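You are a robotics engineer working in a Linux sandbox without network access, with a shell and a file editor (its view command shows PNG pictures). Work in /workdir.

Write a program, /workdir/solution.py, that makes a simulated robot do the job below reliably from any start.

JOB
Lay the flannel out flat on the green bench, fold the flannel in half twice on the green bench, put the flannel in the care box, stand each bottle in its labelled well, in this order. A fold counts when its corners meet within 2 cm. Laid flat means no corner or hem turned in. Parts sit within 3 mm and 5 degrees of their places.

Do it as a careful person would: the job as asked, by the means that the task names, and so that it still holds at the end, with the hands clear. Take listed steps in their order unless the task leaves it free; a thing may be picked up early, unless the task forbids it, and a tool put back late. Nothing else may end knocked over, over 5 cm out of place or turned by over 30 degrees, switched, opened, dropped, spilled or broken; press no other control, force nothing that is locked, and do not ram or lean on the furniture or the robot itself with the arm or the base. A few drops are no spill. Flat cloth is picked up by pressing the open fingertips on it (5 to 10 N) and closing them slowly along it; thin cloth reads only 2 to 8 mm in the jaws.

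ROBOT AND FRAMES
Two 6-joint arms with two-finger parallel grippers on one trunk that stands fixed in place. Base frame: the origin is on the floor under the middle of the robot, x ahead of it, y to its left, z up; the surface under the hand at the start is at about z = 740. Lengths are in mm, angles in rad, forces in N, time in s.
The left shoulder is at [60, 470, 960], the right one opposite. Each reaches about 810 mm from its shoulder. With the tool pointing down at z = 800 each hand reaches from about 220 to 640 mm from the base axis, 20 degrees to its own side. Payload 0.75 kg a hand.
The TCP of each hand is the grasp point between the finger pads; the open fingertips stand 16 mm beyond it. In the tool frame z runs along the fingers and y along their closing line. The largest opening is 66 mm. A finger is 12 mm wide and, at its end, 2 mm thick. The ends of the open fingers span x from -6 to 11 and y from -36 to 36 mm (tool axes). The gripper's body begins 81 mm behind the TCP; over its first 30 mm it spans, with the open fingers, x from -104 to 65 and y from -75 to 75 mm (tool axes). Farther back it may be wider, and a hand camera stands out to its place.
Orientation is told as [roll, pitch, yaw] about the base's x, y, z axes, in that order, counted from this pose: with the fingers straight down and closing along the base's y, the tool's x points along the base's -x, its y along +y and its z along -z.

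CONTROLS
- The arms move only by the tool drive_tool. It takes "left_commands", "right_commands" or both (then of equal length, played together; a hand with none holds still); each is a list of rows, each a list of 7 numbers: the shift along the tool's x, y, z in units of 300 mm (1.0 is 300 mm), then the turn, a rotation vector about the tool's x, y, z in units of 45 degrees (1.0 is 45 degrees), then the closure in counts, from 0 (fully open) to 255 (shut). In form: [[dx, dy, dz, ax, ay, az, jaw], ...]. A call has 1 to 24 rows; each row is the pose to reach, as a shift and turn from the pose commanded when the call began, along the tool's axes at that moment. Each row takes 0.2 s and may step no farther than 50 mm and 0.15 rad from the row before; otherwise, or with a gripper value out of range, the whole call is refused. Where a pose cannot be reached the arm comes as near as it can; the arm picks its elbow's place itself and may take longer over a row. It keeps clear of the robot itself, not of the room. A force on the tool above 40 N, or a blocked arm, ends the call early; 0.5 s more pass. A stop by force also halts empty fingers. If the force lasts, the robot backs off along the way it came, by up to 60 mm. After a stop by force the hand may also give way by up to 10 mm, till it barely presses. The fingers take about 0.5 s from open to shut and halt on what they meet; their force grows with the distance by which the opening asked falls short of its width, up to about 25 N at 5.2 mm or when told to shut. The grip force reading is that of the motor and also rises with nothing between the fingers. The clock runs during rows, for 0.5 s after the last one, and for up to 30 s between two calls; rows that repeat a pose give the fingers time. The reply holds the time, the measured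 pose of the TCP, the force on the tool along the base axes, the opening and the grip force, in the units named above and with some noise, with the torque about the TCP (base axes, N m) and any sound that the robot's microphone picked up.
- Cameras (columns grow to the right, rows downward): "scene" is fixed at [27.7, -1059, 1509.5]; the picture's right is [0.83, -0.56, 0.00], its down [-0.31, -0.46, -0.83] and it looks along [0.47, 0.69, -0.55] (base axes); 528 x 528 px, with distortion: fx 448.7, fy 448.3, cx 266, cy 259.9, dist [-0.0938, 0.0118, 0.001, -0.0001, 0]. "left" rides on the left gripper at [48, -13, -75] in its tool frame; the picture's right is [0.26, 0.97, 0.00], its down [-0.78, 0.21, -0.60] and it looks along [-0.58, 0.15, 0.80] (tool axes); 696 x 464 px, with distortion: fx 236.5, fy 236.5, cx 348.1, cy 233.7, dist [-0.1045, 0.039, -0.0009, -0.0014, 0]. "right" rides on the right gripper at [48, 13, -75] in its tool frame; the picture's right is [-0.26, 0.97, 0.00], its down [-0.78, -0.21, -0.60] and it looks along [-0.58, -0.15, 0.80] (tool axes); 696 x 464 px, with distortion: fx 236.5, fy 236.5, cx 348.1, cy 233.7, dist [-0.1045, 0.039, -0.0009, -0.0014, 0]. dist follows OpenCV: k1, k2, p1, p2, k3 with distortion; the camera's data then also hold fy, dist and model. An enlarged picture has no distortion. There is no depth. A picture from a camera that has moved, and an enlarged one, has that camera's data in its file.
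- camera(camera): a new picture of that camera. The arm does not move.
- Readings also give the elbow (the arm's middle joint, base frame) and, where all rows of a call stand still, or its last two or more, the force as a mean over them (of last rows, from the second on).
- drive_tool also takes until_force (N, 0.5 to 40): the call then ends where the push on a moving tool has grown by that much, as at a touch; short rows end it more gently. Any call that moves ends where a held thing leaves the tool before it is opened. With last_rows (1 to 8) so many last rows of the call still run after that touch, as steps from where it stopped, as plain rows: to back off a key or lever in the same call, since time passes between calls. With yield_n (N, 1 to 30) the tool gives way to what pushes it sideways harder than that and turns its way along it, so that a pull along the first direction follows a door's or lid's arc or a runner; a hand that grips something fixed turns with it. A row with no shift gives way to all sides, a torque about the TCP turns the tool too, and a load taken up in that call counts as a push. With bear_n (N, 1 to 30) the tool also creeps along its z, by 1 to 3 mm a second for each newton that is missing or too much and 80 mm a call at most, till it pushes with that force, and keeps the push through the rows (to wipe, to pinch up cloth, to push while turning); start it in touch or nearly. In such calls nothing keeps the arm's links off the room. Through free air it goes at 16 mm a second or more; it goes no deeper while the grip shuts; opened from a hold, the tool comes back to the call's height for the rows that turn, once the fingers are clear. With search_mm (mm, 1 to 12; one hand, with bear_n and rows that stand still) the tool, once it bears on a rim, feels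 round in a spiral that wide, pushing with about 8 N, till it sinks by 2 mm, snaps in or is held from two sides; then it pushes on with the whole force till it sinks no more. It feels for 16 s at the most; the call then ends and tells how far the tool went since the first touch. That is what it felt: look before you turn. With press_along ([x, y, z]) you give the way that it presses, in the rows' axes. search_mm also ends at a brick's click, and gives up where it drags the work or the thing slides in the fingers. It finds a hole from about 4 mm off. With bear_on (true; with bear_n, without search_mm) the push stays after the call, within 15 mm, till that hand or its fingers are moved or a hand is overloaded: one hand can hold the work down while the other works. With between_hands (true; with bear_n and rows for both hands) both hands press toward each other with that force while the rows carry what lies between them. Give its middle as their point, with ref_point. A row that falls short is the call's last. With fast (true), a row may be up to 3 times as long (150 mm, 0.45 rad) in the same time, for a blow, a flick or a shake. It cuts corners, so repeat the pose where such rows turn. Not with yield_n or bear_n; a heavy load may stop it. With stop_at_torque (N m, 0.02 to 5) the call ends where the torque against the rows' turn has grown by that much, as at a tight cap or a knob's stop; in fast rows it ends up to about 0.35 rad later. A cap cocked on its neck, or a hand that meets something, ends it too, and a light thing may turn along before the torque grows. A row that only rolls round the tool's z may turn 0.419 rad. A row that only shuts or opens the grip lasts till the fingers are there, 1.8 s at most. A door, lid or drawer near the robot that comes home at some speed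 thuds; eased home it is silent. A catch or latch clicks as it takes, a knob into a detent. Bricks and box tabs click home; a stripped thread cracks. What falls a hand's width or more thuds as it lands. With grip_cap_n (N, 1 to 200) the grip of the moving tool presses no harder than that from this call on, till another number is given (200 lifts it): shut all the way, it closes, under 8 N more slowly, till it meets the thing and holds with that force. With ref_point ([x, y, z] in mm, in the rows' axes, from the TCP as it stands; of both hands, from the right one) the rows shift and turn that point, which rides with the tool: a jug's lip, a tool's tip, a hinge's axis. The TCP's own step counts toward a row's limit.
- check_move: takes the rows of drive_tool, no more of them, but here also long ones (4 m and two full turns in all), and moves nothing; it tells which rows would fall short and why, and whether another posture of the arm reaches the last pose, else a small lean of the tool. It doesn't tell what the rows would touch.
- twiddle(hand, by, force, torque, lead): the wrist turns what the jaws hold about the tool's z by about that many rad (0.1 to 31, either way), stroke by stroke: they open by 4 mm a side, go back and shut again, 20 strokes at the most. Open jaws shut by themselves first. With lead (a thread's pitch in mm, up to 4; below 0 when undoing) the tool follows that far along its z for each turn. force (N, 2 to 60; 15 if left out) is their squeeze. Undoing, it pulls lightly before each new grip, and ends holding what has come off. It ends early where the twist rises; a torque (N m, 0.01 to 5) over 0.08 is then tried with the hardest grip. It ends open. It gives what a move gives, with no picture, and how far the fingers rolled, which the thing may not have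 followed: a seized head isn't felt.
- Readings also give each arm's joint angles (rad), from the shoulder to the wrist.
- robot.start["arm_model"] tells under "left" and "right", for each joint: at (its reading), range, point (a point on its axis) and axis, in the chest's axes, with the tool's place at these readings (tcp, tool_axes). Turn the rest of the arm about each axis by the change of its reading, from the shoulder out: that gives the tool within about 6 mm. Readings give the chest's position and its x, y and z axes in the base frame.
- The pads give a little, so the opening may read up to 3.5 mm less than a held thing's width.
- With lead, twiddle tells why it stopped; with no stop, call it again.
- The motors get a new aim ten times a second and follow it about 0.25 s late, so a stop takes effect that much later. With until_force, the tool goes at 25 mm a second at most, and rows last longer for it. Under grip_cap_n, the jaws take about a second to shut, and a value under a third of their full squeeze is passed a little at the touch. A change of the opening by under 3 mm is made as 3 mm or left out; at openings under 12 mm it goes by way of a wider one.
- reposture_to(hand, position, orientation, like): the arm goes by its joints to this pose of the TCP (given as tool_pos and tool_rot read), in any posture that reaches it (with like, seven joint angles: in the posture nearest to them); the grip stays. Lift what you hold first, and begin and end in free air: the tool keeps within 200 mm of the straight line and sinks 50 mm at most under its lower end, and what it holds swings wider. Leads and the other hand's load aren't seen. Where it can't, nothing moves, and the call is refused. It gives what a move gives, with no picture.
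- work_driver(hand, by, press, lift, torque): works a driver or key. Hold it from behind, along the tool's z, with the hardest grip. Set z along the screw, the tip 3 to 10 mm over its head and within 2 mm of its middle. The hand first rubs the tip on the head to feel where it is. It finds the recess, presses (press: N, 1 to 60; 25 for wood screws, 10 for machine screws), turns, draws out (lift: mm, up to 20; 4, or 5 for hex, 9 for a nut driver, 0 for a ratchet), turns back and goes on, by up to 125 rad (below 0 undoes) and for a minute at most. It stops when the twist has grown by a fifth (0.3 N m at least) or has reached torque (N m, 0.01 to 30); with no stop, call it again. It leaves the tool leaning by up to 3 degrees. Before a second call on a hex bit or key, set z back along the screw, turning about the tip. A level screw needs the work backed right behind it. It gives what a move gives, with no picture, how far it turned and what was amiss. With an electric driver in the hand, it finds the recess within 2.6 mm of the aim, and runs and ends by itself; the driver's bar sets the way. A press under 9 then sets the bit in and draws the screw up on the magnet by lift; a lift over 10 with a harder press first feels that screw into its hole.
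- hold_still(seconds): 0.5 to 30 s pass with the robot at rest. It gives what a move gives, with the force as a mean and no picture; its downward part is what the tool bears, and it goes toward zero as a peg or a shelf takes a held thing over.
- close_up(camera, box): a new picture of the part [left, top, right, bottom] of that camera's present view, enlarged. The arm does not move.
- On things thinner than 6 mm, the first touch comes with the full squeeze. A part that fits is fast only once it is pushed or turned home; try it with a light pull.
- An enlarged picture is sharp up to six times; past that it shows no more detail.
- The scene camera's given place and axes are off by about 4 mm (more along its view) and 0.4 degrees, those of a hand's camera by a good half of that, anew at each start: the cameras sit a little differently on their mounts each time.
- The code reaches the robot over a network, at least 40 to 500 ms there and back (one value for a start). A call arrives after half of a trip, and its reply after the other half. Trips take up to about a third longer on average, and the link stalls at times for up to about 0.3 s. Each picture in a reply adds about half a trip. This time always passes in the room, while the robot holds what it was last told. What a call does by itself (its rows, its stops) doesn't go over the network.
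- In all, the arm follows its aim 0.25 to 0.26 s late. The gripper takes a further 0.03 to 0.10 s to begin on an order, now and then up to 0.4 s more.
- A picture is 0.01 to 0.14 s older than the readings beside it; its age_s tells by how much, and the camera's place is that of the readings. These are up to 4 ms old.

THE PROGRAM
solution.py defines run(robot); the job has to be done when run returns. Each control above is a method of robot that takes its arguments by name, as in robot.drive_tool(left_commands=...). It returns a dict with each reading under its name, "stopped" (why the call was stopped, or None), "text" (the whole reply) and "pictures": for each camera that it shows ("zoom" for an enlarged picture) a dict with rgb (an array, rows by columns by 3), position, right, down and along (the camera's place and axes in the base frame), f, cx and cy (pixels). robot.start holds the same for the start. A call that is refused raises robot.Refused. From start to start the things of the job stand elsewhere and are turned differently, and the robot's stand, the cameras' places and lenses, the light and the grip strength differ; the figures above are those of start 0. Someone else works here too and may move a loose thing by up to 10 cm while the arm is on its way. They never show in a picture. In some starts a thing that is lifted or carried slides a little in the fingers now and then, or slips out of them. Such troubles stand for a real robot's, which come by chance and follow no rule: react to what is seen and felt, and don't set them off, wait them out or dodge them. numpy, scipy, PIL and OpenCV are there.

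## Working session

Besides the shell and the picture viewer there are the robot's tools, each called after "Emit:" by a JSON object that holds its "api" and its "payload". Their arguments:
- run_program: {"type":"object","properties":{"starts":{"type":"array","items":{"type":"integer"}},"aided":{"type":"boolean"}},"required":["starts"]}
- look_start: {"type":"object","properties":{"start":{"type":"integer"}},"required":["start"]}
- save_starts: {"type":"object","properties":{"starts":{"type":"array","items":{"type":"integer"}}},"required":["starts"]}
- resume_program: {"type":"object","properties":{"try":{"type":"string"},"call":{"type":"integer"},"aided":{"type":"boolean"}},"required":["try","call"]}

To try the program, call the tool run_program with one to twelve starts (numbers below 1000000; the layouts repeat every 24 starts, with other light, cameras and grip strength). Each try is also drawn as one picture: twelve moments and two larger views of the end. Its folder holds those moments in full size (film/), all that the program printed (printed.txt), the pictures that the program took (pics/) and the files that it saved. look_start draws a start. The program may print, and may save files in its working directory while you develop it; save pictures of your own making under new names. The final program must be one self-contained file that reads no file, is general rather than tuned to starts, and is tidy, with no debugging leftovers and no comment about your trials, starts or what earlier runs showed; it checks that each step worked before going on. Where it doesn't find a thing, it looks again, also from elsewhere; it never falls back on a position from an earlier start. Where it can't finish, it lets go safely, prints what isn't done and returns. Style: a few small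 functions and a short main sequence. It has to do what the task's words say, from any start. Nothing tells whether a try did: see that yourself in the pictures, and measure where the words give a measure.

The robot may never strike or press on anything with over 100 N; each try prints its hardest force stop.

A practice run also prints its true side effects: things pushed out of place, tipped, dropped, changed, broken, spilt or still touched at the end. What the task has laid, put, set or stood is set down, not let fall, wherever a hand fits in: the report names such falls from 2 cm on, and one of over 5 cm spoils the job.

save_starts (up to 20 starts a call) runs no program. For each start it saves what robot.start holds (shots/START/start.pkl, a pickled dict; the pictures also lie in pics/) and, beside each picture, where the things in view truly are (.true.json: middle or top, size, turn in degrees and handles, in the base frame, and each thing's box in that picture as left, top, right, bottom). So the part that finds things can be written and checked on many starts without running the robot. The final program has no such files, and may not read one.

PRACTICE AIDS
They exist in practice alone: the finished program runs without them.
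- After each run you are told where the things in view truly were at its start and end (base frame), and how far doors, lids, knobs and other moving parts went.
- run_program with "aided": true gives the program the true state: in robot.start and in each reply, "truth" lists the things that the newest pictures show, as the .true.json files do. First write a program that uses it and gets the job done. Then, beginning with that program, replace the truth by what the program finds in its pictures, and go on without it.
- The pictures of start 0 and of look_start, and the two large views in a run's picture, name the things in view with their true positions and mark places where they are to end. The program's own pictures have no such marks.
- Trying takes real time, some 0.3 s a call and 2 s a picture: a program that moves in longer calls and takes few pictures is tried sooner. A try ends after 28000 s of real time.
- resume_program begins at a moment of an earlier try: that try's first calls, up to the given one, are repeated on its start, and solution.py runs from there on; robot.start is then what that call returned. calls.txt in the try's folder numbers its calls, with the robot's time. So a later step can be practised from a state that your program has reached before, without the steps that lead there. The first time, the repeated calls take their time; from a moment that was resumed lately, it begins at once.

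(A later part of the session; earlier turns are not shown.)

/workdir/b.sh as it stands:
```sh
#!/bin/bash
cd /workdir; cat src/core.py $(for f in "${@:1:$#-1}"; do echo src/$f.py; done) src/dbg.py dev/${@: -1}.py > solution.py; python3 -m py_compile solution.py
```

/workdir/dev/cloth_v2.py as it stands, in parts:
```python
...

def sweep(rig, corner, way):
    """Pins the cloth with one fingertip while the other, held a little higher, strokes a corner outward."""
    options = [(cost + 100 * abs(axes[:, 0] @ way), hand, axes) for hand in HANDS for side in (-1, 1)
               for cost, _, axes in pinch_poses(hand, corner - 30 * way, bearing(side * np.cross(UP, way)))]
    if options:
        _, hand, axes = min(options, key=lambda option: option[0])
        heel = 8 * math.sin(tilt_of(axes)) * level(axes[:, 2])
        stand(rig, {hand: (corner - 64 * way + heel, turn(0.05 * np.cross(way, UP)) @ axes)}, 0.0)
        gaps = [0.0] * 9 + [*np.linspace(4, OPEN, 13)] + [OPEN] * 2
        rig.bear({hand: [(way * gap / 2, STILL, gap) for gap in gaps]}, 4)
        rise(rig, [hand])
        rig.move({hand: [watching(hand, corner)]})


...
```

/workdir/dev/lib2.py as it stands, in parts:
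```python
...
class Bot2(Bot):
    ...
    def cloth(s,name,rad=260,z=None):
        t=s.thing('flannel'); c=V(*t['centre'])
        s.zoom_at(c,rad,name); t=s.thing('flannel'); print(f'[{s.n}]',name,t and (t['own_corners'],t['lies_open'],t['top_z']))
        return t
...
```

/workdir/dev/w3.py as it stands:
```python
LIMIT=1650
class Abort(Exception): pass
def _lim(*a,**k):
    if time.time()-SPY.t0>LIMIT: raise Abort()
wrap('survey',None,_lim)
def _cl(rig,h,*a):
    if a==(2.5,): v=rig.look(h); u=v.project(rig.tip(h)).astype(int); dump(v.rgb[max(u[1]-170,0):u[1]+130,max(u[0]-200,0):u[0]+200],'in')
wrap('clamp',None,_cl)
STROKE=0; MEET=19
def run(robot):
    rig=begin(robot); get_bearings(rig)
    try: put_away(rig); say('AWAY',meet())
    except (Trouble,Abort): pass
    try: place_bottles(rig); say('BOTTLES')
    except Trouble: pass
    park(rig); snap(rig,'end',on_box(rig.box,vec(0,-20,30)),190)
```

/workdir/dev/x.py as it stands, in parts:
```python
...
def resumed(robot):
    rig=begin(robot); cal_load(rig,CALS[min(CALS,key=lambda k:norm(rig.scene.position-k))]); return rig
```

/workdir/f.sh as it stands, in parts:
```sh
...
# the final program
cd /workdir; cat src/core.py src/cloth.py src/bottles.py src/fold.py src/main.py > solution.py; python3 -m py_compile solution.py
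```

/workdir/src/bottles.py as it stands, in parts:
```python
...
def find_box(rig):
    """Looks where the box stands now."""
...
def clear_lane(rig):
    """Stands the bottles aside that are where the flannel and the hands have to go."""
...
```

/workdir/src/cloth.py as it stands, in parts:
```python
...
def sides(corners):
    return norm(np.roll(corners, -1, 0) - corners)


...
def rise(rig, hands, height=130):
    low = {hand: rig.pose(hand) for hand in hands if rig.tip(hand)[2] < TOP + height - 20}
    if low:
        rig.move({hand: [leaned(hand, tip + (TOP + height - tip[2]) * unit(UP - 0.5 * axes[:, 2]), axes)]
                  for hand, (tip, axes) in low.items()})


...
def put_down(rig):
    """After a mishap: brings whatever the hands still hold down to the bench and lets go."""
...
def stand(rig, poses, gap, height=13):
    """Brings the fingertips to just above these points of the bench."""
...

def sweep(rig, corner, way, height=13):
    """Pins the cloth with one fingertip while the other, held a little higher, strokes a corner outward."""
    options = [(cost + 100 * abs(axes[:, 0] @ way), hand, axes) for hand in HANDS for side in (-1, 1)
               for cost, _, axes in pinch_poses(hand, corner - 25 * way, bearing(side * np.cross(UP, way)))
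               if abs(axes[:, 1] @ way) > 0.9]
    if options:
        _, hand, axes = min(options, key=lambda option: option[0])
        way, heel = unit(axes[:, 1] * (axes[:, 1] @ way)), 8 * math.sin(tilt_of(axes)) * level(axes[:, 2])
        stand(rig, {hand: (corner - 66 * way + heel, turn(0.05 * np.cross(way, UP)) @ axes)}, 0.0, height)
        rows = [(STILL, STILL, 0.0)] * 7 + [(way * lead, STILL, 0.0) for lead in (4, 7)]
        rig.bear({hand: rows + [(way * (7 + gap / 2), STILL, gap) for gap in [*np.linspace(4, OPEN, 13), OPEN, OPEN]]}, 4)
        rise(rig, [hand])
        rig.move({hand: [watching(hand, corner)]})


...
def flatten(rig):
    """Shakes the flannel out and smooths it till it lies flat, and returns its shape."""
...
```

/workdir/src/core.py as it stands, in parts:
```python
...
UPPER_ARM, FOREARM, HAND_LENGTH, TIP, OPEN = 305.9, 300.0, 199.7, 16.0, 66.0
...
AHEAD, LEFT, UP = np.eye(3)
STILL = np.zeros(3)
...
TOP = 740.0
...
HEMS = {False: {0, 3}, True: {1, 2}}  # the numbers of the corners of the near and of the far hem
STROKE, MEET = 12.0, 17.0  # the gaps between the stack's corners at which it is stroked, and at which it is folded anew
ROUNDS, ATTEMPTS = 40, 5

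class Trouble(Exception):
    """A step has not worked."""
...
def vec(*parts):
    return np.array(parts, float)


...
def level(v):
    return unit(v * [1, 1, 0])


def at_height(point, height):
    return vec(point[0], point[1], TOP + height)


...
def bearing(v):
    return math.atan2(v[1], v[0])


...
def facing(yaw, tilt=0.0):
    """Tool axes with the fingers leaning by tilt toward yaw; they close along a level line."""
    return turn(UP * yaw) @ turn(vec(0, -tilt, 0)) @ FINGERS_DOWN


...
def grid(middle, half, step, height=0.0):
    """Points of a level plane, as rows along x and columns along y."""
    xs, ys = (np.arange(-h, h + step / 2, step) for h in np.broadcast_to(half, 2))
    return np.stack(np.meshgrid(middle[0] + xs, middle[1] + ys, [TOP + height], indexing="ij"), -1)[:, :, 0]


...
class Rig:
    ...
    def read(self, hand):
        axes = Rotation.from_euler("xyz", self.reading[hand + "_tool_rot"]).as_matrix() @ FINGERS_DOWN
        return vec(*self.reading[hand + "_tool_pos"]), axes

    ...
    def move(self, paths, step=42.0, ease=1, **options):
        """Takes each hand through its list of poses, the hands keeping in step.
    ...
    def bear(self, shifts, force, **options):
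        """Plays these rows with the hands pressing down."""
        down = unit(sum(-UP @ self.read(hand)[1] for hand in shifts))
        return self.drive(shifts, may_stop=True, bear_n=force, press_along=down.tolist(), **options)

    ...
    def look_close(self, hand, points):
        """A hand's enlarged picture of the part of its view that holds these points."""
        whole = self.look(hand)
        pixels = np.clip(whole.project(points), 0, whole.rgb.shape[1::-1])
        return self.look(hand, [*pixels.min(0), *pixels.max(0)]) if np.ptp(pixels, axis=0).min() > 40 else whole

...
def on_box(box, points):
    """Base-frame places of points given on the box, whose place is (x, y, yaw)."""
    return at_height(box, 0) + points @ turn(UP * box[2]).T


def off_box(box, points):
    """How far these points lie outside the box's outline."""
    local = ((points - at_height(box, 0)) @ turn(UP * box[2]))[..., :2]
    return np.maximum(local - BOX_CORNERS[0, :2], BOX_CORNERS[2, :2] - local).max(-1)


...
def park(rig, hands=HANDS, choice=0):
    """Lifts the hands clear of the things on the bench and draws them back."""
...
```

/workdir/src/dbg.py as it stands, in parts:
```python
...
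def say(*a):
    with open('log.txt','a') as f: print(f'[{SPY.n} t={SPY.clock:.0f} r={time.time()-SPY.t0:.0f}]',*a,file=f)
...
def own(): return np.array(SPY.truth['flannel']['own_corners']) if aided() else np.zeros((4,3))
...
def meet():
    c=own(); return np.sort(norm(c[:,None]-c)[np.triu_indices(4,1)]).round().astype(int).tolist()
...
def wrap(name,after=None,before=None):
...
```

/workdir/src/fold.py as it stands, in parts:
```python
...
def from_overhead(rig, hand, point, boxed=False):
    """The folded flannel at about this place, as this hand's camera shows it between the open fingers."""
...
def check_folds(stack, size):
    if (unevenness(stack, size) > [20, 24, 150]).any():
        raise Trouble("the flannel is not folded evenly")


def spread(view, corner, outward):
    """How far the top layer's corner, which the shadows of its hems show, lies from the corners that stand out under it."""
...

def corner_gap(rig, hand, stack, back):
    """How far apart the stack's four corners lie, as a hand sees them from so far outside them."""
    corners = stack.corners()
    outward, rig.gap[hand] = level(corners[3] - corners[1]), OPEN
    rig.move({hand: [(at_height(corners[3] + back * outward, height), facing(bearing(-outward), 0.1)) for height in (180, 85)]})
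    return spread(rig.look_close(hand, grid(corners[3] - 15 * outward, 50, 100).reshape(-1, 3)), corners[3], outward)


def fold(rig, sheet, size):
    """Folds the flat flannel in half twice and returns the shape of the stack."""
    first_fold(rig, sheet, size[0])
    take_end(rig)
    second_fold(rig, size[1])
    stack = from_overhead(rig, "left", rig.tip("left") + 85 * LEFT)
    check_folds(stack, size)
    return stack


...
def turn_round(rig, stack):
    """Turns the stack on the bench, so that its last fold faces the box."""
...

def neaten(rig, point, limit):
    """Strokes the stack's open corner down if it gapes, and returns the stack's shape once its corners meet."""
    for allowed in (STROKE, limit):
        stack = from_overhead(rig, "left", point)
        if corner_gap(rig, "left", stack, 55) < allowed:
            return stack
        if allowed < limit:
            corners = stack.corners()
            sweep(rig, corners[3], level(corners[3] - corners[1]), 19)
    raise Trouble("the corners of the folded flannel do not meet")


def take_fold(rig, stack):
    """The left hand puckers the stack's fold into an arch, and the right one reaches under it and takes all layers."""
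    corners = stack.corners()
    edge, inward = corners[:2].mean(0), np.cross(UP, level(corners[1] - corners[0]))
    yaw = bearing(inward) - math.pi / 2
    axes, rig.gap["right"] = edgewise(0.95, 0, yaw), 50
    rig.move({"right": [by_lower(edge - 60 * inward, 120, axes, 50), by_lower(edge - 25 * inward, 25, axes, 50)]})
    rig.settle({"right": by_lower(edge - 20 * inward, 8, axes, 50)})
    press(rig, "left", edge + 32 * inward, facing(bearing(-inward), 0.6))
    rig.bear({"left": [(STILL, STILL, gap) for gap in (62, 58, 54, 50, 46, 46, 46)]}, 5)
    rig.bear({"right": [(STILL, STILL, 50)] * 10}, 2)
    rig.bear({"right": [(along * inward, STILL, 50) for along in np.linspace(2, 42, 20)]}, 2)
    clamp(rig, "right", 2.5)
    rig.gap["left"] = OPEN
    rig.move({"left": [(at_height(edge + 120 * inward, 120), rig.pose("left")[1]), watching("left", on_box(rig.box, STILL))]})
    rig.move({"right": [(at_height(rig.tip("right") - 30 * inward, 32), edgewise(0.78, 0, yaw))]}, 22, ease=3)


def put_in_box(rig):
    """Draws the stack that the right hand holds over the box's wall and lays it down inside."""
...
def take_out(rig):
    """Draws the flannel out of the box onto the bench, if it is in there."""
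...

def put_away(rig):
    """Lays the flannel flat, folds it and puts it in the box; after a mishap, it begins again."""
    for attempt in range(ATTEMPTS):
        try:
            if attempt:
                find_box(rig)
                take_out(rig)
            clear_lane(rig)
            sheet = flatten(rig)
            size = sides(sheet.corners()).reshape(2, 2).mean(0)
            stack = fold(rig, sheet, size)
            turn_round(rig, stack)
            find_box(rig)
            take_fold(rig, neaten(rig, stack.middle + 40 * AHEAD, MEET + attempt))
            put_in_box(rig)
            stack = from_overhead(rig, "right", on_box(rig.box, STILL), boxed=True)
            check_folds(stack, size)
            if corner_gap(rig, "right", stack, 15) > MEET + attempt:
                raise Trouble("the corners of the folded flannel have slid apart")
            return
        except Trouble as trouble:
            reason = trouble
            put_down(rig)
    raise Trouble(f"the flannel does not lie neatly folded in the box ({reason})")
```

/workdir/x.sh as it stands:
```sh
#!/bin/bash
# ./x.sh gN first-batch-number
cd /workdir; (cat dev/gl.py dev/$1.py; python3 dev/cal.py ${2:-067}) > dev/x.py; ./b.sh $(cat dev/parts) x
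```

```bash
cd /workdir && python3 - <<'E'
s=open('src/fold.py').read()
a=s.index("def neaten"); b=s.index("def take_fold")
s=s[:a]+'''def press_corner(rig, stack):
    """Presses the stack's open corner down, where the upper layers tend to curl."""
    corners = stack.corners()
    outward = level(corners[3] - corners[1])
    stand(rig, {"left": (corners[3] - 18 * outward, facing(bearing(-outward)))}, 0.0, 26)
    rig.bear({"left": [(STILL, STILL, 0.0)] * 16}, 6)
    rise(rig, ["left"])


'''+s[b:]
a=s.index("def corner_gap"); b=s.index("def fold(")
s=s[:a]+'''def check_corners(rig, hand, stack, back, limit):
    """Looks at the stack's four corners from so far outside them; they must lie within this limit of each other."""
    corners = stack.corners()
    outward, rig.gap[hand] = level(corners[3] - corners[1]), OPEN
    rig.move({hand: [(at_height(corners[3] + back * outward, height), facing(bearing(-outward), 0.1)) for height in (180, 85)]})
    if spread(rig.look_close(hand, grid(corners[3] - 15 * outward, 50, 100).reshape(-1, 3)), corners[3], outward) > limit:
        raise Trouble("the corners of the folded flannel do not meet")


'''+s[b:]
a=s.index("def put_away")
s=s[:a]+'''def stow(rig, point, size, limit):
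    """Puts the stack that lies about here in the box, if its corners meet, and checks how it lies there."""
    stack = from_overhead(rig, "left", point)
    press_corner(rig, stack)
    check_corners(rig, "left", stack, 55, limit)
    find_box(rig)
    take_fold(rig, from_overhead(rig, "left", stack.middle))
    put_in_box(rig)
    find_box(rig)
    stack = from_overhead(rig, "right", on_box(rig.box, STILL), boxed=True)
    if off_box(rig.box, stack.outline).max() > 3:
        raise Trouble("the flannel hangs over the box's wall")
    check_folds(stack, size)
    check_corners(rig, "right", stack, 15, limit)


def put_away(rig):
    """Lays the flannel flat, folds it and puts it in the box; after a mishap, it begins again."""
    for attempt in range(ATTEMPTS):
        try:
            if attempt:
                find_box(rig)
                take_out(rig)
            clear_lane(rig)
            sheet = flatten(rig)
            size = sides(sheet.corners()).reshape(2, 2).mean(0)
            stack = fold(rig, sheet, size)
            turn_round(rig, stack)
            return stow(rig, stack.middle + 40 * AHEAD, size, MEET - MARGIN / (1 + attempt))
        except Trouble as trouble:
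            reason = trouble
            put_down(rig)
    raise Trouble(f"the flannel does not lie neatly folded in the box ({reason})")
'''
open('src/fold.py','w').write(s)
s=open('src/core.py').read()
a=s.index("STROKE, MEET"); b=s.index("ROUNDS, ATT")
s=s[:a]+"MEET, MARGIN = 20.0, 3.0  # how far apart the stack's corners may lie, and how much of that is kept in hand\n"+s[b:]
open('src/core.py','w').write(s)
s=open('src/cloth.py').read()
s=s.replace('def sweep(rig, corner, way, height=13):','def sweep(rig, corner, way):').replace("@ axes)}, 0.0, height)\n        rows = [(STILL","@ axes)}, 0.0)\n        rows = [(STILL")
open('src/cloth.py','w').write(s)
w=open('dev/w3.py').read().replace("STROKE=0; MEET=19\n","wrap('press_corner',None,lambda rig,s: say('unpressed',(own()[:,2]-TOP).round(),meet()))\n").replace("LIMIT=1650","LIMIT=2900")
open('dev/w3.py','w').write(w)
E
cat > dev/g55.py <<'E'
def run(robot):
    rig=resumed(robot)
    stow(rig,vec(420,150,TOP),vec(288,310),30); park(rig)
E
./x.sh g55 101
```

```text
(no output)
```

Emit:
{"api": "resume_program", "payload": {"try": "101_start78", "call": 202, "aided": true}}

```text
start 78: the program ran to its end; ended at 418 s after 48 calls; force stops 0; side effects: none; picture: runs/109_start78/film.png
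truly, at the start (base frame, mm): flannel middle [501.0, 163.0, 764.0], its own corners [[552.0, 144.0, 741.0], [515.0, 48.0, 748.0], [477.0, 132.0, 750.0], [504.0, 312.0, 742.0]], 23% lying open; green bench top [548.0, -130.0, 740.0], turned -90.0 degrees; care box top [418.0, -394.0, 744.0], turned -90.0 degrees; polish bottle middle [671.0, -431.0, 791.0], turned -66.0 degrees; oil bottle middle [664.0, -347.0, 785.0], turned 124.0 degrees; saddle middle [458.0, -930.0, 747.0], turned -95.0 degrees; saddle middle [508.0, -930.0, 747.0], turned -91.0 degrees
truly, at the end (base frame, mm): flannel middle [415.0, -386.0, 748.0], its own corners [[348.0, -309.0, 748.0], [348.0, -308.0, 745.0], [341.0, -324.0, 761.0], [343.0, -312.0, 756.0]], 27% lying open; green bench top [548.0, -130.0, 740.0], turned -90.0 degrees; care box top [418.0, -394.0, 744.0], turned -90.0 degrees; polish bottle middle [671.0, -431.0, 791.0], turned -66.0 degrees; oil bottle middle [664.0, -347.0, 785.0], turned 124.0 degrees; blue lead middle [349.0, 600.0, 743.0]; blue plug middle [466.0, 540.0, 747.0], turned -90.0 degrees; blue plug middle [466.0, 660.0, 747.0], turned -90.0 degrees; white plug middle [459.0, 709.0, 746.0], turned -90.0 degrees
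```

```bash
cd /workdir; cut -c1-200 runs/109_start78/log.txt; ./b.sh cloth bottles fold main w3; cat dev/w3.py
```

```text
[11 t=346 r=22] gap 21 left true 22 2d 15 z [4, 1, 17, 11] [[-2, 1], [1, 6], [0, -9], [2, 3]]
[14 t=350 r=26] box [ 420.5 -394.5] 0.0 [418.0, -394.0, 744.0]
[30 t=386 r=75] clamp right 6.6
[33 t=390 r=86] taken [[353, 185, 743], [356, 190, 741], [353, 176, 758], [355, 187, 749]] open 0.25 top 772.0 [6, 7, 9, 14, 17, 22]
[33 t=390 r=86] gaps [66.1, 3.1]
[38 t=405 r=130] boxed [[348, -309, 748], [348, -308, 745], [341, -324, 761], [343, -312, 756]] open 0.27 top 765.0 [3, 10, 13, 13, 21, 24]
[38 t=405 r=130] gaps [66.1, 28.3]
[41 t=407 r=134] box [ 420.4 -394.4] 0.0 [418.0, -394.0, 744.0]
[44 t=410 r=138] neat [10.3 11.   0. ] [-1.7  4.1 10.3  4.2] [3, 10, 13, 13, 21, 24]
[47 t=414 r=141] gap 23 right true 24 2d 17 z [8, 5, 21, 16] [[3, 4], [3, 5], [-4, -11], [-2, 1]]
LIMIT=2900
class Abort(Exception): pass
def _lim(*a,**k):
    if time.time()-SPY.t0>LIMIT: raise Abort()
wrap('survey',None,_lim)
def _cl(rig,h,*a):
    if a==(2.5,): v=rig.look(h); u=v.project(rig.tip(h)).astype(int); dump(v.rgb[max(u[1]-170,0):u[1]+130,max(u[0]-200,0):u[0]+200],'in')
wrap('clamp',None,_cl)
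wrap('press_corner',None,lambda rig,s: say('unpressed',(own()[:,2]-TOP).round(),meet()))
def run(robot):
    rig=begin(robot); get_bearings(rig)
    try: put_away(rig); say('AWAY',meet())
    except (Trouble,Abort): pass
    try: place_bottles(rig); say('BOTTLES')
    except Trouble: pass
    park(rig); snap(rig,'end',on_box(rig.box,vec(0,-20,30)),190)
```

Emit:
{"api": "run_program", "payload": {"starts": [96,97,98,99,100,101,102,103,104,105,106,107], "aided": true}}

```text
start 96: the program ran to its end; ended at 842 s after 570 calls; force stops 0; side effects: none; picture: runs/110_start96/film.png
truly, at the start (base frame, mm): flannel middle [448.0, 121.0, 763.0], its own corners [[504.0, 111.0, 741.0], [465.0, 24.0, 741.0], [409.0, 71.0, 741.0], [458.0, 191.0, 766.0]], 17% lying open; green bench top [498.0, -180.0, 740.0], turned -90.0 degrees; care box top [368.0, -444.0, 744.0], turned -90.0 degrees; polish bottle middle [713.0, -410.0, 791.0], turned 87.0 degrees; oil bottle middle [665.0, -357.0, 785.0], turned 58.0 degrees; care box middle [368.0, -470.0, 756.0], turned -90.0 degrees
truly, at the end (base frame, mm): flannel middle [364.0, -436.0, 748.0], its own corners [[288.0, -366.0, 754.0], [296.0, -362.0, 745.0], [294.0, -361.0, 751.0], [292.0, -361.0, 753.0]], 26% lying open; green bench top [498.0, -180.0, 740.0], turned -90.0 degrees; care box top [368.0, -444.0, 744.0], turned -90.0 degrees; polish bottle middle [316.0, -576.0, 795.0], turned 58.0 degrees; oil bottle middle [425.0, -576.0, 789.0], turned 35.0 degrees; care box middle [368.0, -470.0, 756.0], turned -90.0 degrees; blue lead middle [299.0, 550.0, 743.0]; blue plug middle [416.0, 490.0, 747.0], turned -90.0 degrees; blue plug middle [416.0, 610.0, 747.0], turned -90.0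 degrees

start 97: the program ran to its end; ended at 958 s after 578 calls; force stops 0; side effects: none; picture: runs/110_start97/film.png
truly, at the start (base frame, mm): flannel middle [423.0, 139.0, 761.0], its own corners [[462.0, 102.0, 741.0], [398.0, 39.0, 748.0], [372.0, 92.0, 751.0], [474.0, 277.0, 744.0]], 28% lying open; green bench top [498.0, -80.0, 740.0], turned -90.0 degrees; care box top [368.0, -344.0, 744.0], turned -90.0 degrees; polish bottle middle [543.0, -327.0, 791.0], turned -174.0 degrees; oil bottle middle [656.0, -238.0, 785.0], turned -60.0 degrees; saddle middle [408.0, -880.0, 747.0], turned -95.0 degrees; height wheel middle [363.0, -945.0, 744.0], turned -90.0 degrees; saddle middle [458.0, -880.0, 747.0], turned -91.0 degrees; saddle middle [508.0, -880.0, 747.0], turned -87.0 degrees; tailpiece middle [473.0, -935.0, 747.0], turned -92.0 degrees; saddle middle [558.0, -880.0, 747.0], turned -83.0 degrees; bridge bar middle [473.0, -995.0, 745.0], turned -88.0 degrees; care box middle [368.0, -370.0, 756.0], turned -90.0 degrees; wooden thumb rest middle [578.0, -965.0, 748.0], turned -90.0 degrees
truly, at the end (base frame, mm): flannel middle [365.0, -340.0, 750.0], its own corners [[296.0, -267.0, 747.0], [290.0, -275.0, 755.0], [295.0, -263.0, 751.0], [296.0, -269.0, 748.0]], 26% lying open; green bench top [498.0, -80.0, 740.0], turned -90.0 degrees; care box top [368.0, -344.0, 744.0], turned -90.0 degrees; polish bottle middle [316.0, -476.0, 795.0], turned 169.0 degrees; oil bottle middle [427.0, -476.0, 789.0], turned -81.0 degrees; blue plug middle [416.0, 590.0, 747.0], turned -90.0 degrees; blue lead middle [299.0, 650.0, 743.0]; blue plug middle [416.0, 710.0, 747.0], turned -90.0 degrees; saddle middle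 [408.0, -880.0, 747.0], turned -95.0 degrees; white plug middle [410.0, 759.0, 746.0], turned -90.0 degrees; care box middle [368.0, -370.0, 756.0], turned -90.0 degrees; height wheel middle [363.0, -945.0, 744.0], turned -90.0 degrees; saddle middle [458.0, -880.0, 747.0], turned -91.0 degrees

start 98: the program ran to its end; ended at 1824 s after 999 calls; force stops 0; side effects: none; picture: runs/110_start98/film.png
truly, at the start (base frame, mm): flannel middle [394.0, 102.0, 763.0], its own corners [[455.0, 104.0, 741.0], [478.0, 40.0, 763.0], [357.0, 39.0, 741.0], [364.0, 233.0, 741.0]], 24% lying open; green bench top [498.0, -130.0, 740.0], turned -90.0 degrees; care box top [368.0, -394.0, 744.0], turned -90.0 degrees; polish bottle middle [616.0, -367.0, 791.0], turned 53.0 degrees; oil bottle middle [696.0, -484.0, 785.0], turned -8.0 degrees; saddle middle [408.0, -930.0, 747.0], turned -95.0 degrees; height wheel middle [363.0, -995.0, 744.0], turned -90.0 degrees; saddle middle [458.0, -930.0, 747.0], turned -91.0 degrees; saddle middle [508.0, -930.0, 747.0], turned -87.0 degrees; tailpiece middle [473.0, -985.0, 747.0], turned -92.0 degrees; care box middle [368.0, -420.0, 756.0], turned -90.0 degrees
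truly, at the end (base frame, mm): flannel middle [417.0, 18.0, 743.0], its own corners [[551.0, -143.0, 741.0], [303.0, -102.0, 741.0], [288.0, 187.0, 741.0], [561.0, 161.0, 741.0]], 94% lying open; green bench top [498.0, -130.0, 740.0], turned -90.0 degrees; care box top [370.0, -395.0, 744.0], turned -89.0 degrees; polish bottle middle [320.0, -528.0, 795.0], turned 29.0 degrees; oil bottle middle [430.0, -526.0, 789.0], turned -16.0 degrees; blue lead middle [299.0, 600.0, 743.0]; care box middle [370.0, -421.0, 756.0], turned -89.0 degrees; blue plug middle [416.0, 540.0, 747.0], turned -90.0 degrees

start 99: the program ran to its end; ended at 816 s after 522 calls; force stops 0; side effects: none; picture: runs/110_start99/film.png
truly, at the start (base frame, mm): flannel middle [356.0, 153.0, 766.0], its own corners [[402.0, 135.0, 741.0], [339.0, 62.0, 741.0], [317.0, 112.0, 747.0], [369.0, 300.0, 752.0]], 24% lying open; green bench top [498.0, -180.0, 740.0], turned -90.0 degrees; care box top [368.0, -444.0, 744.0], turned -90.0 degrees; polish bottle middle [718.0, -466.0, 791.0], turned -119.0 degrees; oil bottle middle [625.0, -499.0, 785.0], turned -33.0 degrees; saddle middle [408.0, -980.0, 747.0], turned -95.0 degrees; height wheel middle [363.0, -1045.0, 744.0], turned -90.0 degrees; saddle middle [458.0, -980.0, 747.0], turned -91.0 degrees; care box middle [368.0, -470.0, 756.0], turned -90.0 degrees; saddle middle [508.0, -980.0, 747.0], turned -87.0 degrees; tailpiece middle [473.0, -1035.0, 747.0], turned -92.0 degrees
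truly, at the end (base frame, mm): flannel middle [369.0, -443.0, 748.0], its own corners [[296.0, -371.0, 757.0], [305.0, -365.0, 745.0], [305.0, -366.0, 747.0], [301.0, -362.0, 750.0]], 26% lying open; green bench top [498.0, -180.0, 740.0], turned -90.0 degrees; care box top [368.0, -445.0, 744.0], turned -90.0 degrees; polish bottle middle [315.0, -575.0, 795.0], turned -142.0 degrees; oil bottle middle [426.0, -576.0, 789.0], turned -46.0 degrees; care box middle [368.0, -471.0, 756.0], turned -90.0 degrees; blue lead middle [299.0, 550.0, 743.0]; blue plug middle [416.0, 490.0, 747.0], turned -90.0 degrees

start 100: the program ran to its end; ended at 798 s after 489 calls; force stops 0; side effects: none; picture: runs/110_start100/film.png
truly, at the start (base frame, mm): flannel middle [460.0, 198.0, 765.0], its own corners [[501.0, 184.0, 741.0], [438.0, 103.0, 741.0], [414.0, 166.0, 742.0], [474.0, 347.0, 742.0]], 24% lying open; green bench top [498.0, -80.0, 740.0], turned -90.0 degrees; care box top [368.0, -344.0, 744.0], turned -90.0 degrees; polish bottle middle [630.0, -526.0, 791.0], turned 46.0 degrees; oil bottle middle [573.0, -292.0, 785.0], turned -140.0 degrees; saddle middle [408.0, -880.0, 747.0], turned -95.0 degrees; height wheel middle [363.0, -945.0, 744.0], turned -90.0 degrees; saddle middle [458.0, -880.0, 747.0], turned -91.0 degrees; saddle middle [508.0, -880.0, 747.0], turned -87.0 degrees; tailpiece middle [473.0, -935.0, 747.0], turned -92.0 degrees; saddle middle [558.0, -880.0, 747.0], turned -83.0 degrees; bridge bar middle [473.0, -995.0, 745.0], turned -88.0 degrees; care box middle [368.0, -370.0, 756.0], turned -90.0 degrees; wooden thumb rest middle [578.0, -965.0, 748.0], turned -90.0 degrees
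truly, at the end (base frame, mm): flannel middle [368.0, -326.0, 750.0], its own corners [[306.0, -253.0, 747.0], [308.0, -247.0, 745.0], [310.0, -247.0, 765.0], [311.0, -240.0, 764.0]], 26% lying open; green bench top [498.0, -80.0, 740.0], turned -90.0 degrees; care box top [368.0, -344.0, 744.0], turned -90.0 degrees; polish bottle middle [315.0, -475.0, 795.0], turned 54.0 degrees; oil bottle middle [578.0, -426.0, 754.0], turned 117.0 degrees; care box middle [368.0, -370.0, 756.0], turned -90.0 degrees

start 101: the program ran to its end; ended at 2018 s after 997 calls; force stops 1, the hardest at 40 N; side effects: none; picture: runs/110_start101/film.png
truly, at the start (base frame, mm): flannel middle [389.0, 224.0, 762.0], its own corners [[458.0, 216.0, 741.0], [446.0, 133.0, 750.0], [367.0, 173.0, 741.0], [372.0, 380.0, 750.0]], 28% lying open; green bench top [548.0, -30.0, 740.0], turned -90.0 degrees; care box top [418.0, -294.0, 744.0], turned -90.0 degrees; polish bottle middle [599.0, -290.0, 791.0], turned -104.0 degrees; oil bottle middle [685.0, -476.0, 785.0], turned -107.0 degrees; saddle middle [458.0, -830.0, 747.0], turned -95.0 degrees; height wheel middle [413.0, -895.0, 744.0], turned -90.0 degrees; saddle middle [508.0, -830.0, 747.0], turned -91.0 degrees; tailpiece middle [523.0, -885.0, 747.0], turned -92.0 degrees; saddle middle [558.0, -830.0, 747.0], turned -87.0 degrees
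truly, at the end (base frame, mm): flannel middle [432.0, 25.0, 743.0], its own corners [[290.0, 186.0, 749.0], [555.0, 165.0, 772.0], [578.0, -130.0, 749.0], [290.0, -125.0, 742.0]], 96% lying open; green bench top [548.0, -30.0, 740.0], turned -90.0 degrees; care box top [419.0, -294.0, 744.0], turned -90.0 degrees; polish bottle middle [367.0, -426.0, 795.0], turned -115.0 degrees; oil bottle middle [478.0, -425.0, 789.0], turned -100.0 degrees; blue plug middle [466.0, 640.0, 747.0], turned -90.0 degrees; blue lead middle [349.0, 700.0, 743.0]; care box middle [419.0, -320.0, 756.0], turned -90.0 degrees; blue plug middle [466.0, 760.0, 747.0], turned -90.0 degrees

start 102: the program ran to its end; ended at 611 s after 403 calls; force stops 0; side effects: none; picture: runs/110_start102/film.png
truly, at the start (base frame, mm): flannel middle [501.0, 163.0, 764.0], its own corners [[552.0, 144.0, 741.0], [515.0, 48.0, 748.0], [477.0, 132.0, 750.0], [505.0, 312.0, 742.0]], 23% lying open; green bench top [548.0, -130.0, 740.0], turned -90.0 degrees; care box top [418.0, -394.0, 744.0], turned -90.0 degrees; polish bottle middle [671.0, -431.0, 791.0], turned -66.0 degrees; oil bottle middle [664.0, -347.0, 785.0], turned 124.0 degrees; care box middle [418.0, -420.0, 756.0], turned -90.0 degrees
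truly, at the end (base frame, mm): flannel middle [413.0, -390.0, 750.0], its own corners [[348.0, -317.0, 750.0], [337.0, -323.0, 747.0], [333.0, -323.0, 745.0], [343.0, -323.0, 751.0]], 26% lying open; green bench top [548.0, -130.0, 740.0], turned -90.0 degrees; care box top [417.0, -396.0, 744.0], turned -90.0 degrees; polish bottle middle [365.0, -527.0, 795.0], turned -90.0 degrees; oil bottle middle [475.0, -527.0, 789.0], turned 118.0 degrees; blue lead middle [349.0, 600.0, 743.0]; blue plug middle [466.0, 540.0, 747.0], turned -90.0 degrees; blue plug middle [466.0, 660.0, 747.0], turned -90.0 degrees; white plug middle [460.0, 709.0, 746.0], turned -90.0 degrees

start 103: the program ran to its end; ended at 1677 s after 886 calls; force stops 0; side effects: none; picture: runs/110_start103/film.png
truly, at the start (base frame, mm): flannel middle [424.0, 238.0, 760.0], its own corners [[485.0, 242.0, 741.0], [520.0, 173.0, 759.0], [385.0, 178.0, 748.0], [404.0, 365.0, 741.0]], 26% lying open; green bench top [548.0, 20.0, 740.0], turned -90.0 degrees; care box top [418.0, -244.0, 744.0], turned -90.0 degrees; polish bottle middle [605.0, -277.0, 791.0], turned -21.0 degrees; oil bottle middle [603.0, -184.0, 785.0], turned -55.0 degrees; saddle middle [458.0, -780.0, 747.0], turned -95.0 degrees; height wheel middle [413.0, -845.0, 744.0], turned -90.0 degrees; saddle middle [508.0, -780.0, 747.0], turned -91.0 degrees; tailpiece middle [523.0, -835.0, 747.0], turned -92.0 degrees; saddle middle [558.0, -780.0, 747.0], turned -87.0 degrees; bridge bar middle [523.0, -895.0, 745.0], turned -88.0 degrees; saddle middle [608.0, -780.0, 747.0], turned -83.0 degrees; wooden thumb rest middle [628.0, -865.0, 748.0], turned -90.0 degrees; black knurled knob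 middle [683.0, -840.0, 749.0], turned -90.0 degrees
truly, at the end (base frame, mm): flannel middle [437.0, 76.0, 746.0], its own corners [[493.0, 208.0, 742.0], [593.0, -25.0, 754.0], [288.0, -76.0, 741.0], [343.0, 136.0, 741.0]], 79% lying open; green bench top [548.0, 20.0, 740.0], turned -90.0 degrees; care box top [419.0, -244.0, 744.0], turned -90.0 degrees; polish bottle middle [366.0, -376.0, 795.0], turned -19.0 degrees; oil bottle middle [477.0, -375.0, 789.0], turned -65.0 degrees; care box middle [419.0, -270.0, 756.0], turned -90.0 degrees; blue plug middle [466.0, 690.0, 747.0], turned -90.0 degrees; blue lead middle [349.0, 750.0, 743.0]

start 104: the program ran to its end; ended at 1489 s after 941 calls; force stops 0; side effects: none; picture: runs/110_start104/film.png
truly, at the start (base frame, mm): flannel middle [387.0, 231.0, 759.0], its own corners [[428.0, 244.0, 741.0], [416.0, 144.0, 756.0], [347.0, 180.0, 741.0], [316.0, 356.0, 741.0]], 24% lying open; green bench top [498.0, -80.0, 740.0], turned -90.0 degrees; care box top [368.0, -344.0, 744.0], turned -90.0 degrees; polish bottle middle [633.0, -211.0, 791.0], turned -65.0 degrees; oil bottle middle [541.0, -353.0, 785.0], turned -165.0 degrees; saddle middle [408.0, -880.0, 747.0], turned -95.0 degrees; saddle middle [458.0, -880.0, 747.0], turned -91.0 degrees; height wheel middle [363.0, -945.0, 744.0], turned -90.0 degrees; saddle middle [508.0, -880.0, 747.0], turned -87.0 degrees; tailpiece middle [473.0, -935.0, 747.0], turned -92.0 degrees; saddle middle [558.0, -880.0, 747.0], turned -83.0 degrees
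truly, at the end (base frame, mm): flannel middle [363.0, -340.0, 749.0], its own corners [[290.0, -271.0, 761.0], [288.0, -273.0, 745.0], [289.0, -272.0, 747.0], [293.0, -268.0, 761.0]], 26% lying open; green bench top [498.0, -80.0, 740.0], turned -90.0 degrees; care box top [369.0, -344.0, 744.0], turned -90.0 degrees; polish bottle middle [318.0, -475.0, 795.0], turned -92.0 degrees; oil bottle middle [428.0, -474.0, 789.0], turned -179.0 degrees; care box middle [369.0, -370.0, 756.0], turned -90.0 degrees; blue lead middle [299.0, 650.0, 743.0]; blue plug middle [416.0, 710.0, 747.0], turned -90.0 degrees; white plug middle [410.0, 759.0, 746.0], turned -90.0 degrees; blue plug middle [416.0, 590.0, 747.0], turned -90.0 degrees

start 105: the program ran to its end; ended at 657 s after 481 calls; force stops 0; side effects: none; picture: runs/110_start105/film.png
truly, at the start (base frame, mm): flannel middle [495.0, 362.0, 763.0], its own corners [[532.0, 371.0, 741.0], [522.0, 273.0, 741.0], [460.0, 315.0, 741.0], [453.0, 494.0, 742.0]], 25% lying open; green bench top [598.0, 20.0, 740.0], turned -90.0 degrees; care box top [468.0, -244.0, 744.0], turned -90.0 degrees; polish bottle middle [709.0, -232.0, 791.0], turned 159.0 degrees; oil bottle middle [734.0, -336.0, 785.0], turned 10.0 degrees; height wheel middle [463.0, -845.0, 744.0], turned -90.0 degrees; saddle middle [508.0, -780.0, 747.0], turned -95.0 degrees; saddle middle [558.0, -780.0, 747.0], turned -91.0 degrees; tailpiece middle [573.0, -835.0, 747.0], turned -92.0 degrees; saddle middle [608.0, -780.0, 747.0], turned -87.0 degrees; bridge bar middle [573.0, -895.0, 745.0], turned -88.0 degrees; saddle middle [658.0, -780.0, 747.0], turned -83.0 degrees; wooden thumb rest middle [678.0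, -865.0, 748.0], turned -90.0 degrees; black knurled knob middle [733.0, -840.0, 749.0], turned -90.0 degrees
truly, at the end (base frame, mm): flannel middle [473.0, -242.0, 748.0], its own corners [[402.0, -166.0, 751.0], [401.0, -167.0, 746.0], [402.0, -169.0, 745.0], [401.0, -176.0, 752.0]], 26% lying open; green bench top [598.0, 20.0, 740.0], turned -90.0 degrees; care box top [470.0, -245.0, 744.0], turned -90.0 degrees; polish bottle middle [419.0, -376.0, 795.0], turned -173.0 degrees; oil bottle middle [529.0, -375.0, 789.0], turned 45.0 degrees; blue lead middle [399.0, 750.0, 743.0]; blue plug middle [516.0, 690.0, 747.0], turned -90.0 degrees

start 106: the program ran to its end; ended at 1279 s after 678 calls; force stops 0; side effects: none; picture: runs/110_start106/film.png
truly, at the start (base frame, mm): flannel middle [456.0, 218.0, 766.0], its own corners [[498.0, 197.0, 741.0], [421.0, 123.0, 741.0], [430.0, 179.0, 741.0], [494.0, 366.0, 756.0]], 24% lying open; green bench top [598.0, -80.0, 740.0], turned -90.0 degrees; care box top [468.0, -344.0, 744.0], turned -90.0 degrees; polish bottle middle [757.0, -342.0, 791.0], turned -23.0 degrees; oil bottle middle [651.0, -315.0, 785.0], turned 169.0 degrees; saddle middle [508.0, -880.0, 747.0], turned -95.0 degrees; height wheel middle [463.0, -945.0, 744.0], turned -90.0 degrees; saddle middle [558.0, -880.0, 747.0], turned -91.0 degrees
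truly, at the end (base frame, mm): flannel middle [463.0, -334.0, 749.0], its own corners [[397.0, -259.0, 745.0], [399.0, -261.0, 755.0], [394.0, -258.0, 760.0], [392.0, -265.0, 763.0]], 26% lying open; green bench top [598.0, -80.0, 740.0], turned -90.0 degrees; care box top [468.0, -344.0, 744.0], turned -90.0 degrees; polish bottle middle [416.0, -474.0, 795.0], turned -80.0 degrees; oil bottle middle [526.0, -475.0, 789.0], turned 154.0 degrees; blue lead middle [399.0, 650.0, 743.0]; care box middle [468.0, -370.0, 756.0], turned -90.0 degrees; blue plug middle [516.0, 590.0, 747.0], turned -90.0 degrees; blue plug middle [516.0, 710.0, 747.0], turned -90.0 degrees; white plug middle [509.0, 759.0, 746.0], turned -90.0 degrees

start 107: the program ran to its end; ended at 535 s after 371 calls; force stops 0; side effects: none; picture: runs/110_start107/film.png
truly, at the start (base frame, mm): flannel middle [526.0, 308.0, 762.0], its own corners [[567.0, 295.0, 741.0], [504.0, 212.0, 741.0], [444.0, 307.0, 745.0], [533.0, 444.0, 741.0]], 22% lying open; green bench top [548.0, -30.0, 740.0], turned -90.0 degrees; care box top [418.0, -294.0, 744.0], turned -90.0 degrees; polish bottle middle [657.0, -338.0, 791.0], turned 15.0 degrees; oil bottle middle [662.0, -428.0, 785.0], turned 119.0 degrees; saddle middle [458.0, -830.0, 747.0], turned -95.0 degrees; height wheel middle [413.0, -895.0, 744.0], turned -90.0 degrees; saddle middle [508.0, -830.0, 747.0], turned -91.0 degrees; tailpiece middle [523.0, -885.0, 747.0], turned -92.0 degrees; saddle middle [558.0, -830.0, 747.0], turned -87.0 degrees
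truly, at the end (base frame, mm): flannel middle [413.0, -284.0, 748.0], its own corners [[346.0, -209.0, 748.0], [352.0, -204.0, 748.0], [340.0, -213.0, 758.0], [345.0, -203.0, 749.0]], 26% lying open; green bench top [548.0, -30.0, 740.0], turned -90.0 degrees; care box top [418.0, -294.0, 744.0], turned -90.0 degrees; polish bottle middle [367.0, -425.0, 795.0], turned 15.0 degrees; oil bottle middle [477.0, -425.0, 789.0], turned 126.0 degrees; blue lead middle [349.0, 700.0, 743.0]; care box middle [418.0, -320.0, 756.0], turned -90.0 degrees; blue plug middle [466.0, 640.0, 747.0], turned -90.0 degrees; blue plug middle [466.0, 760.0, 747.0], turned -90.0 degrees; white plug middle [460.0, 809.0, 746.0], turned -90.0 degrees
```

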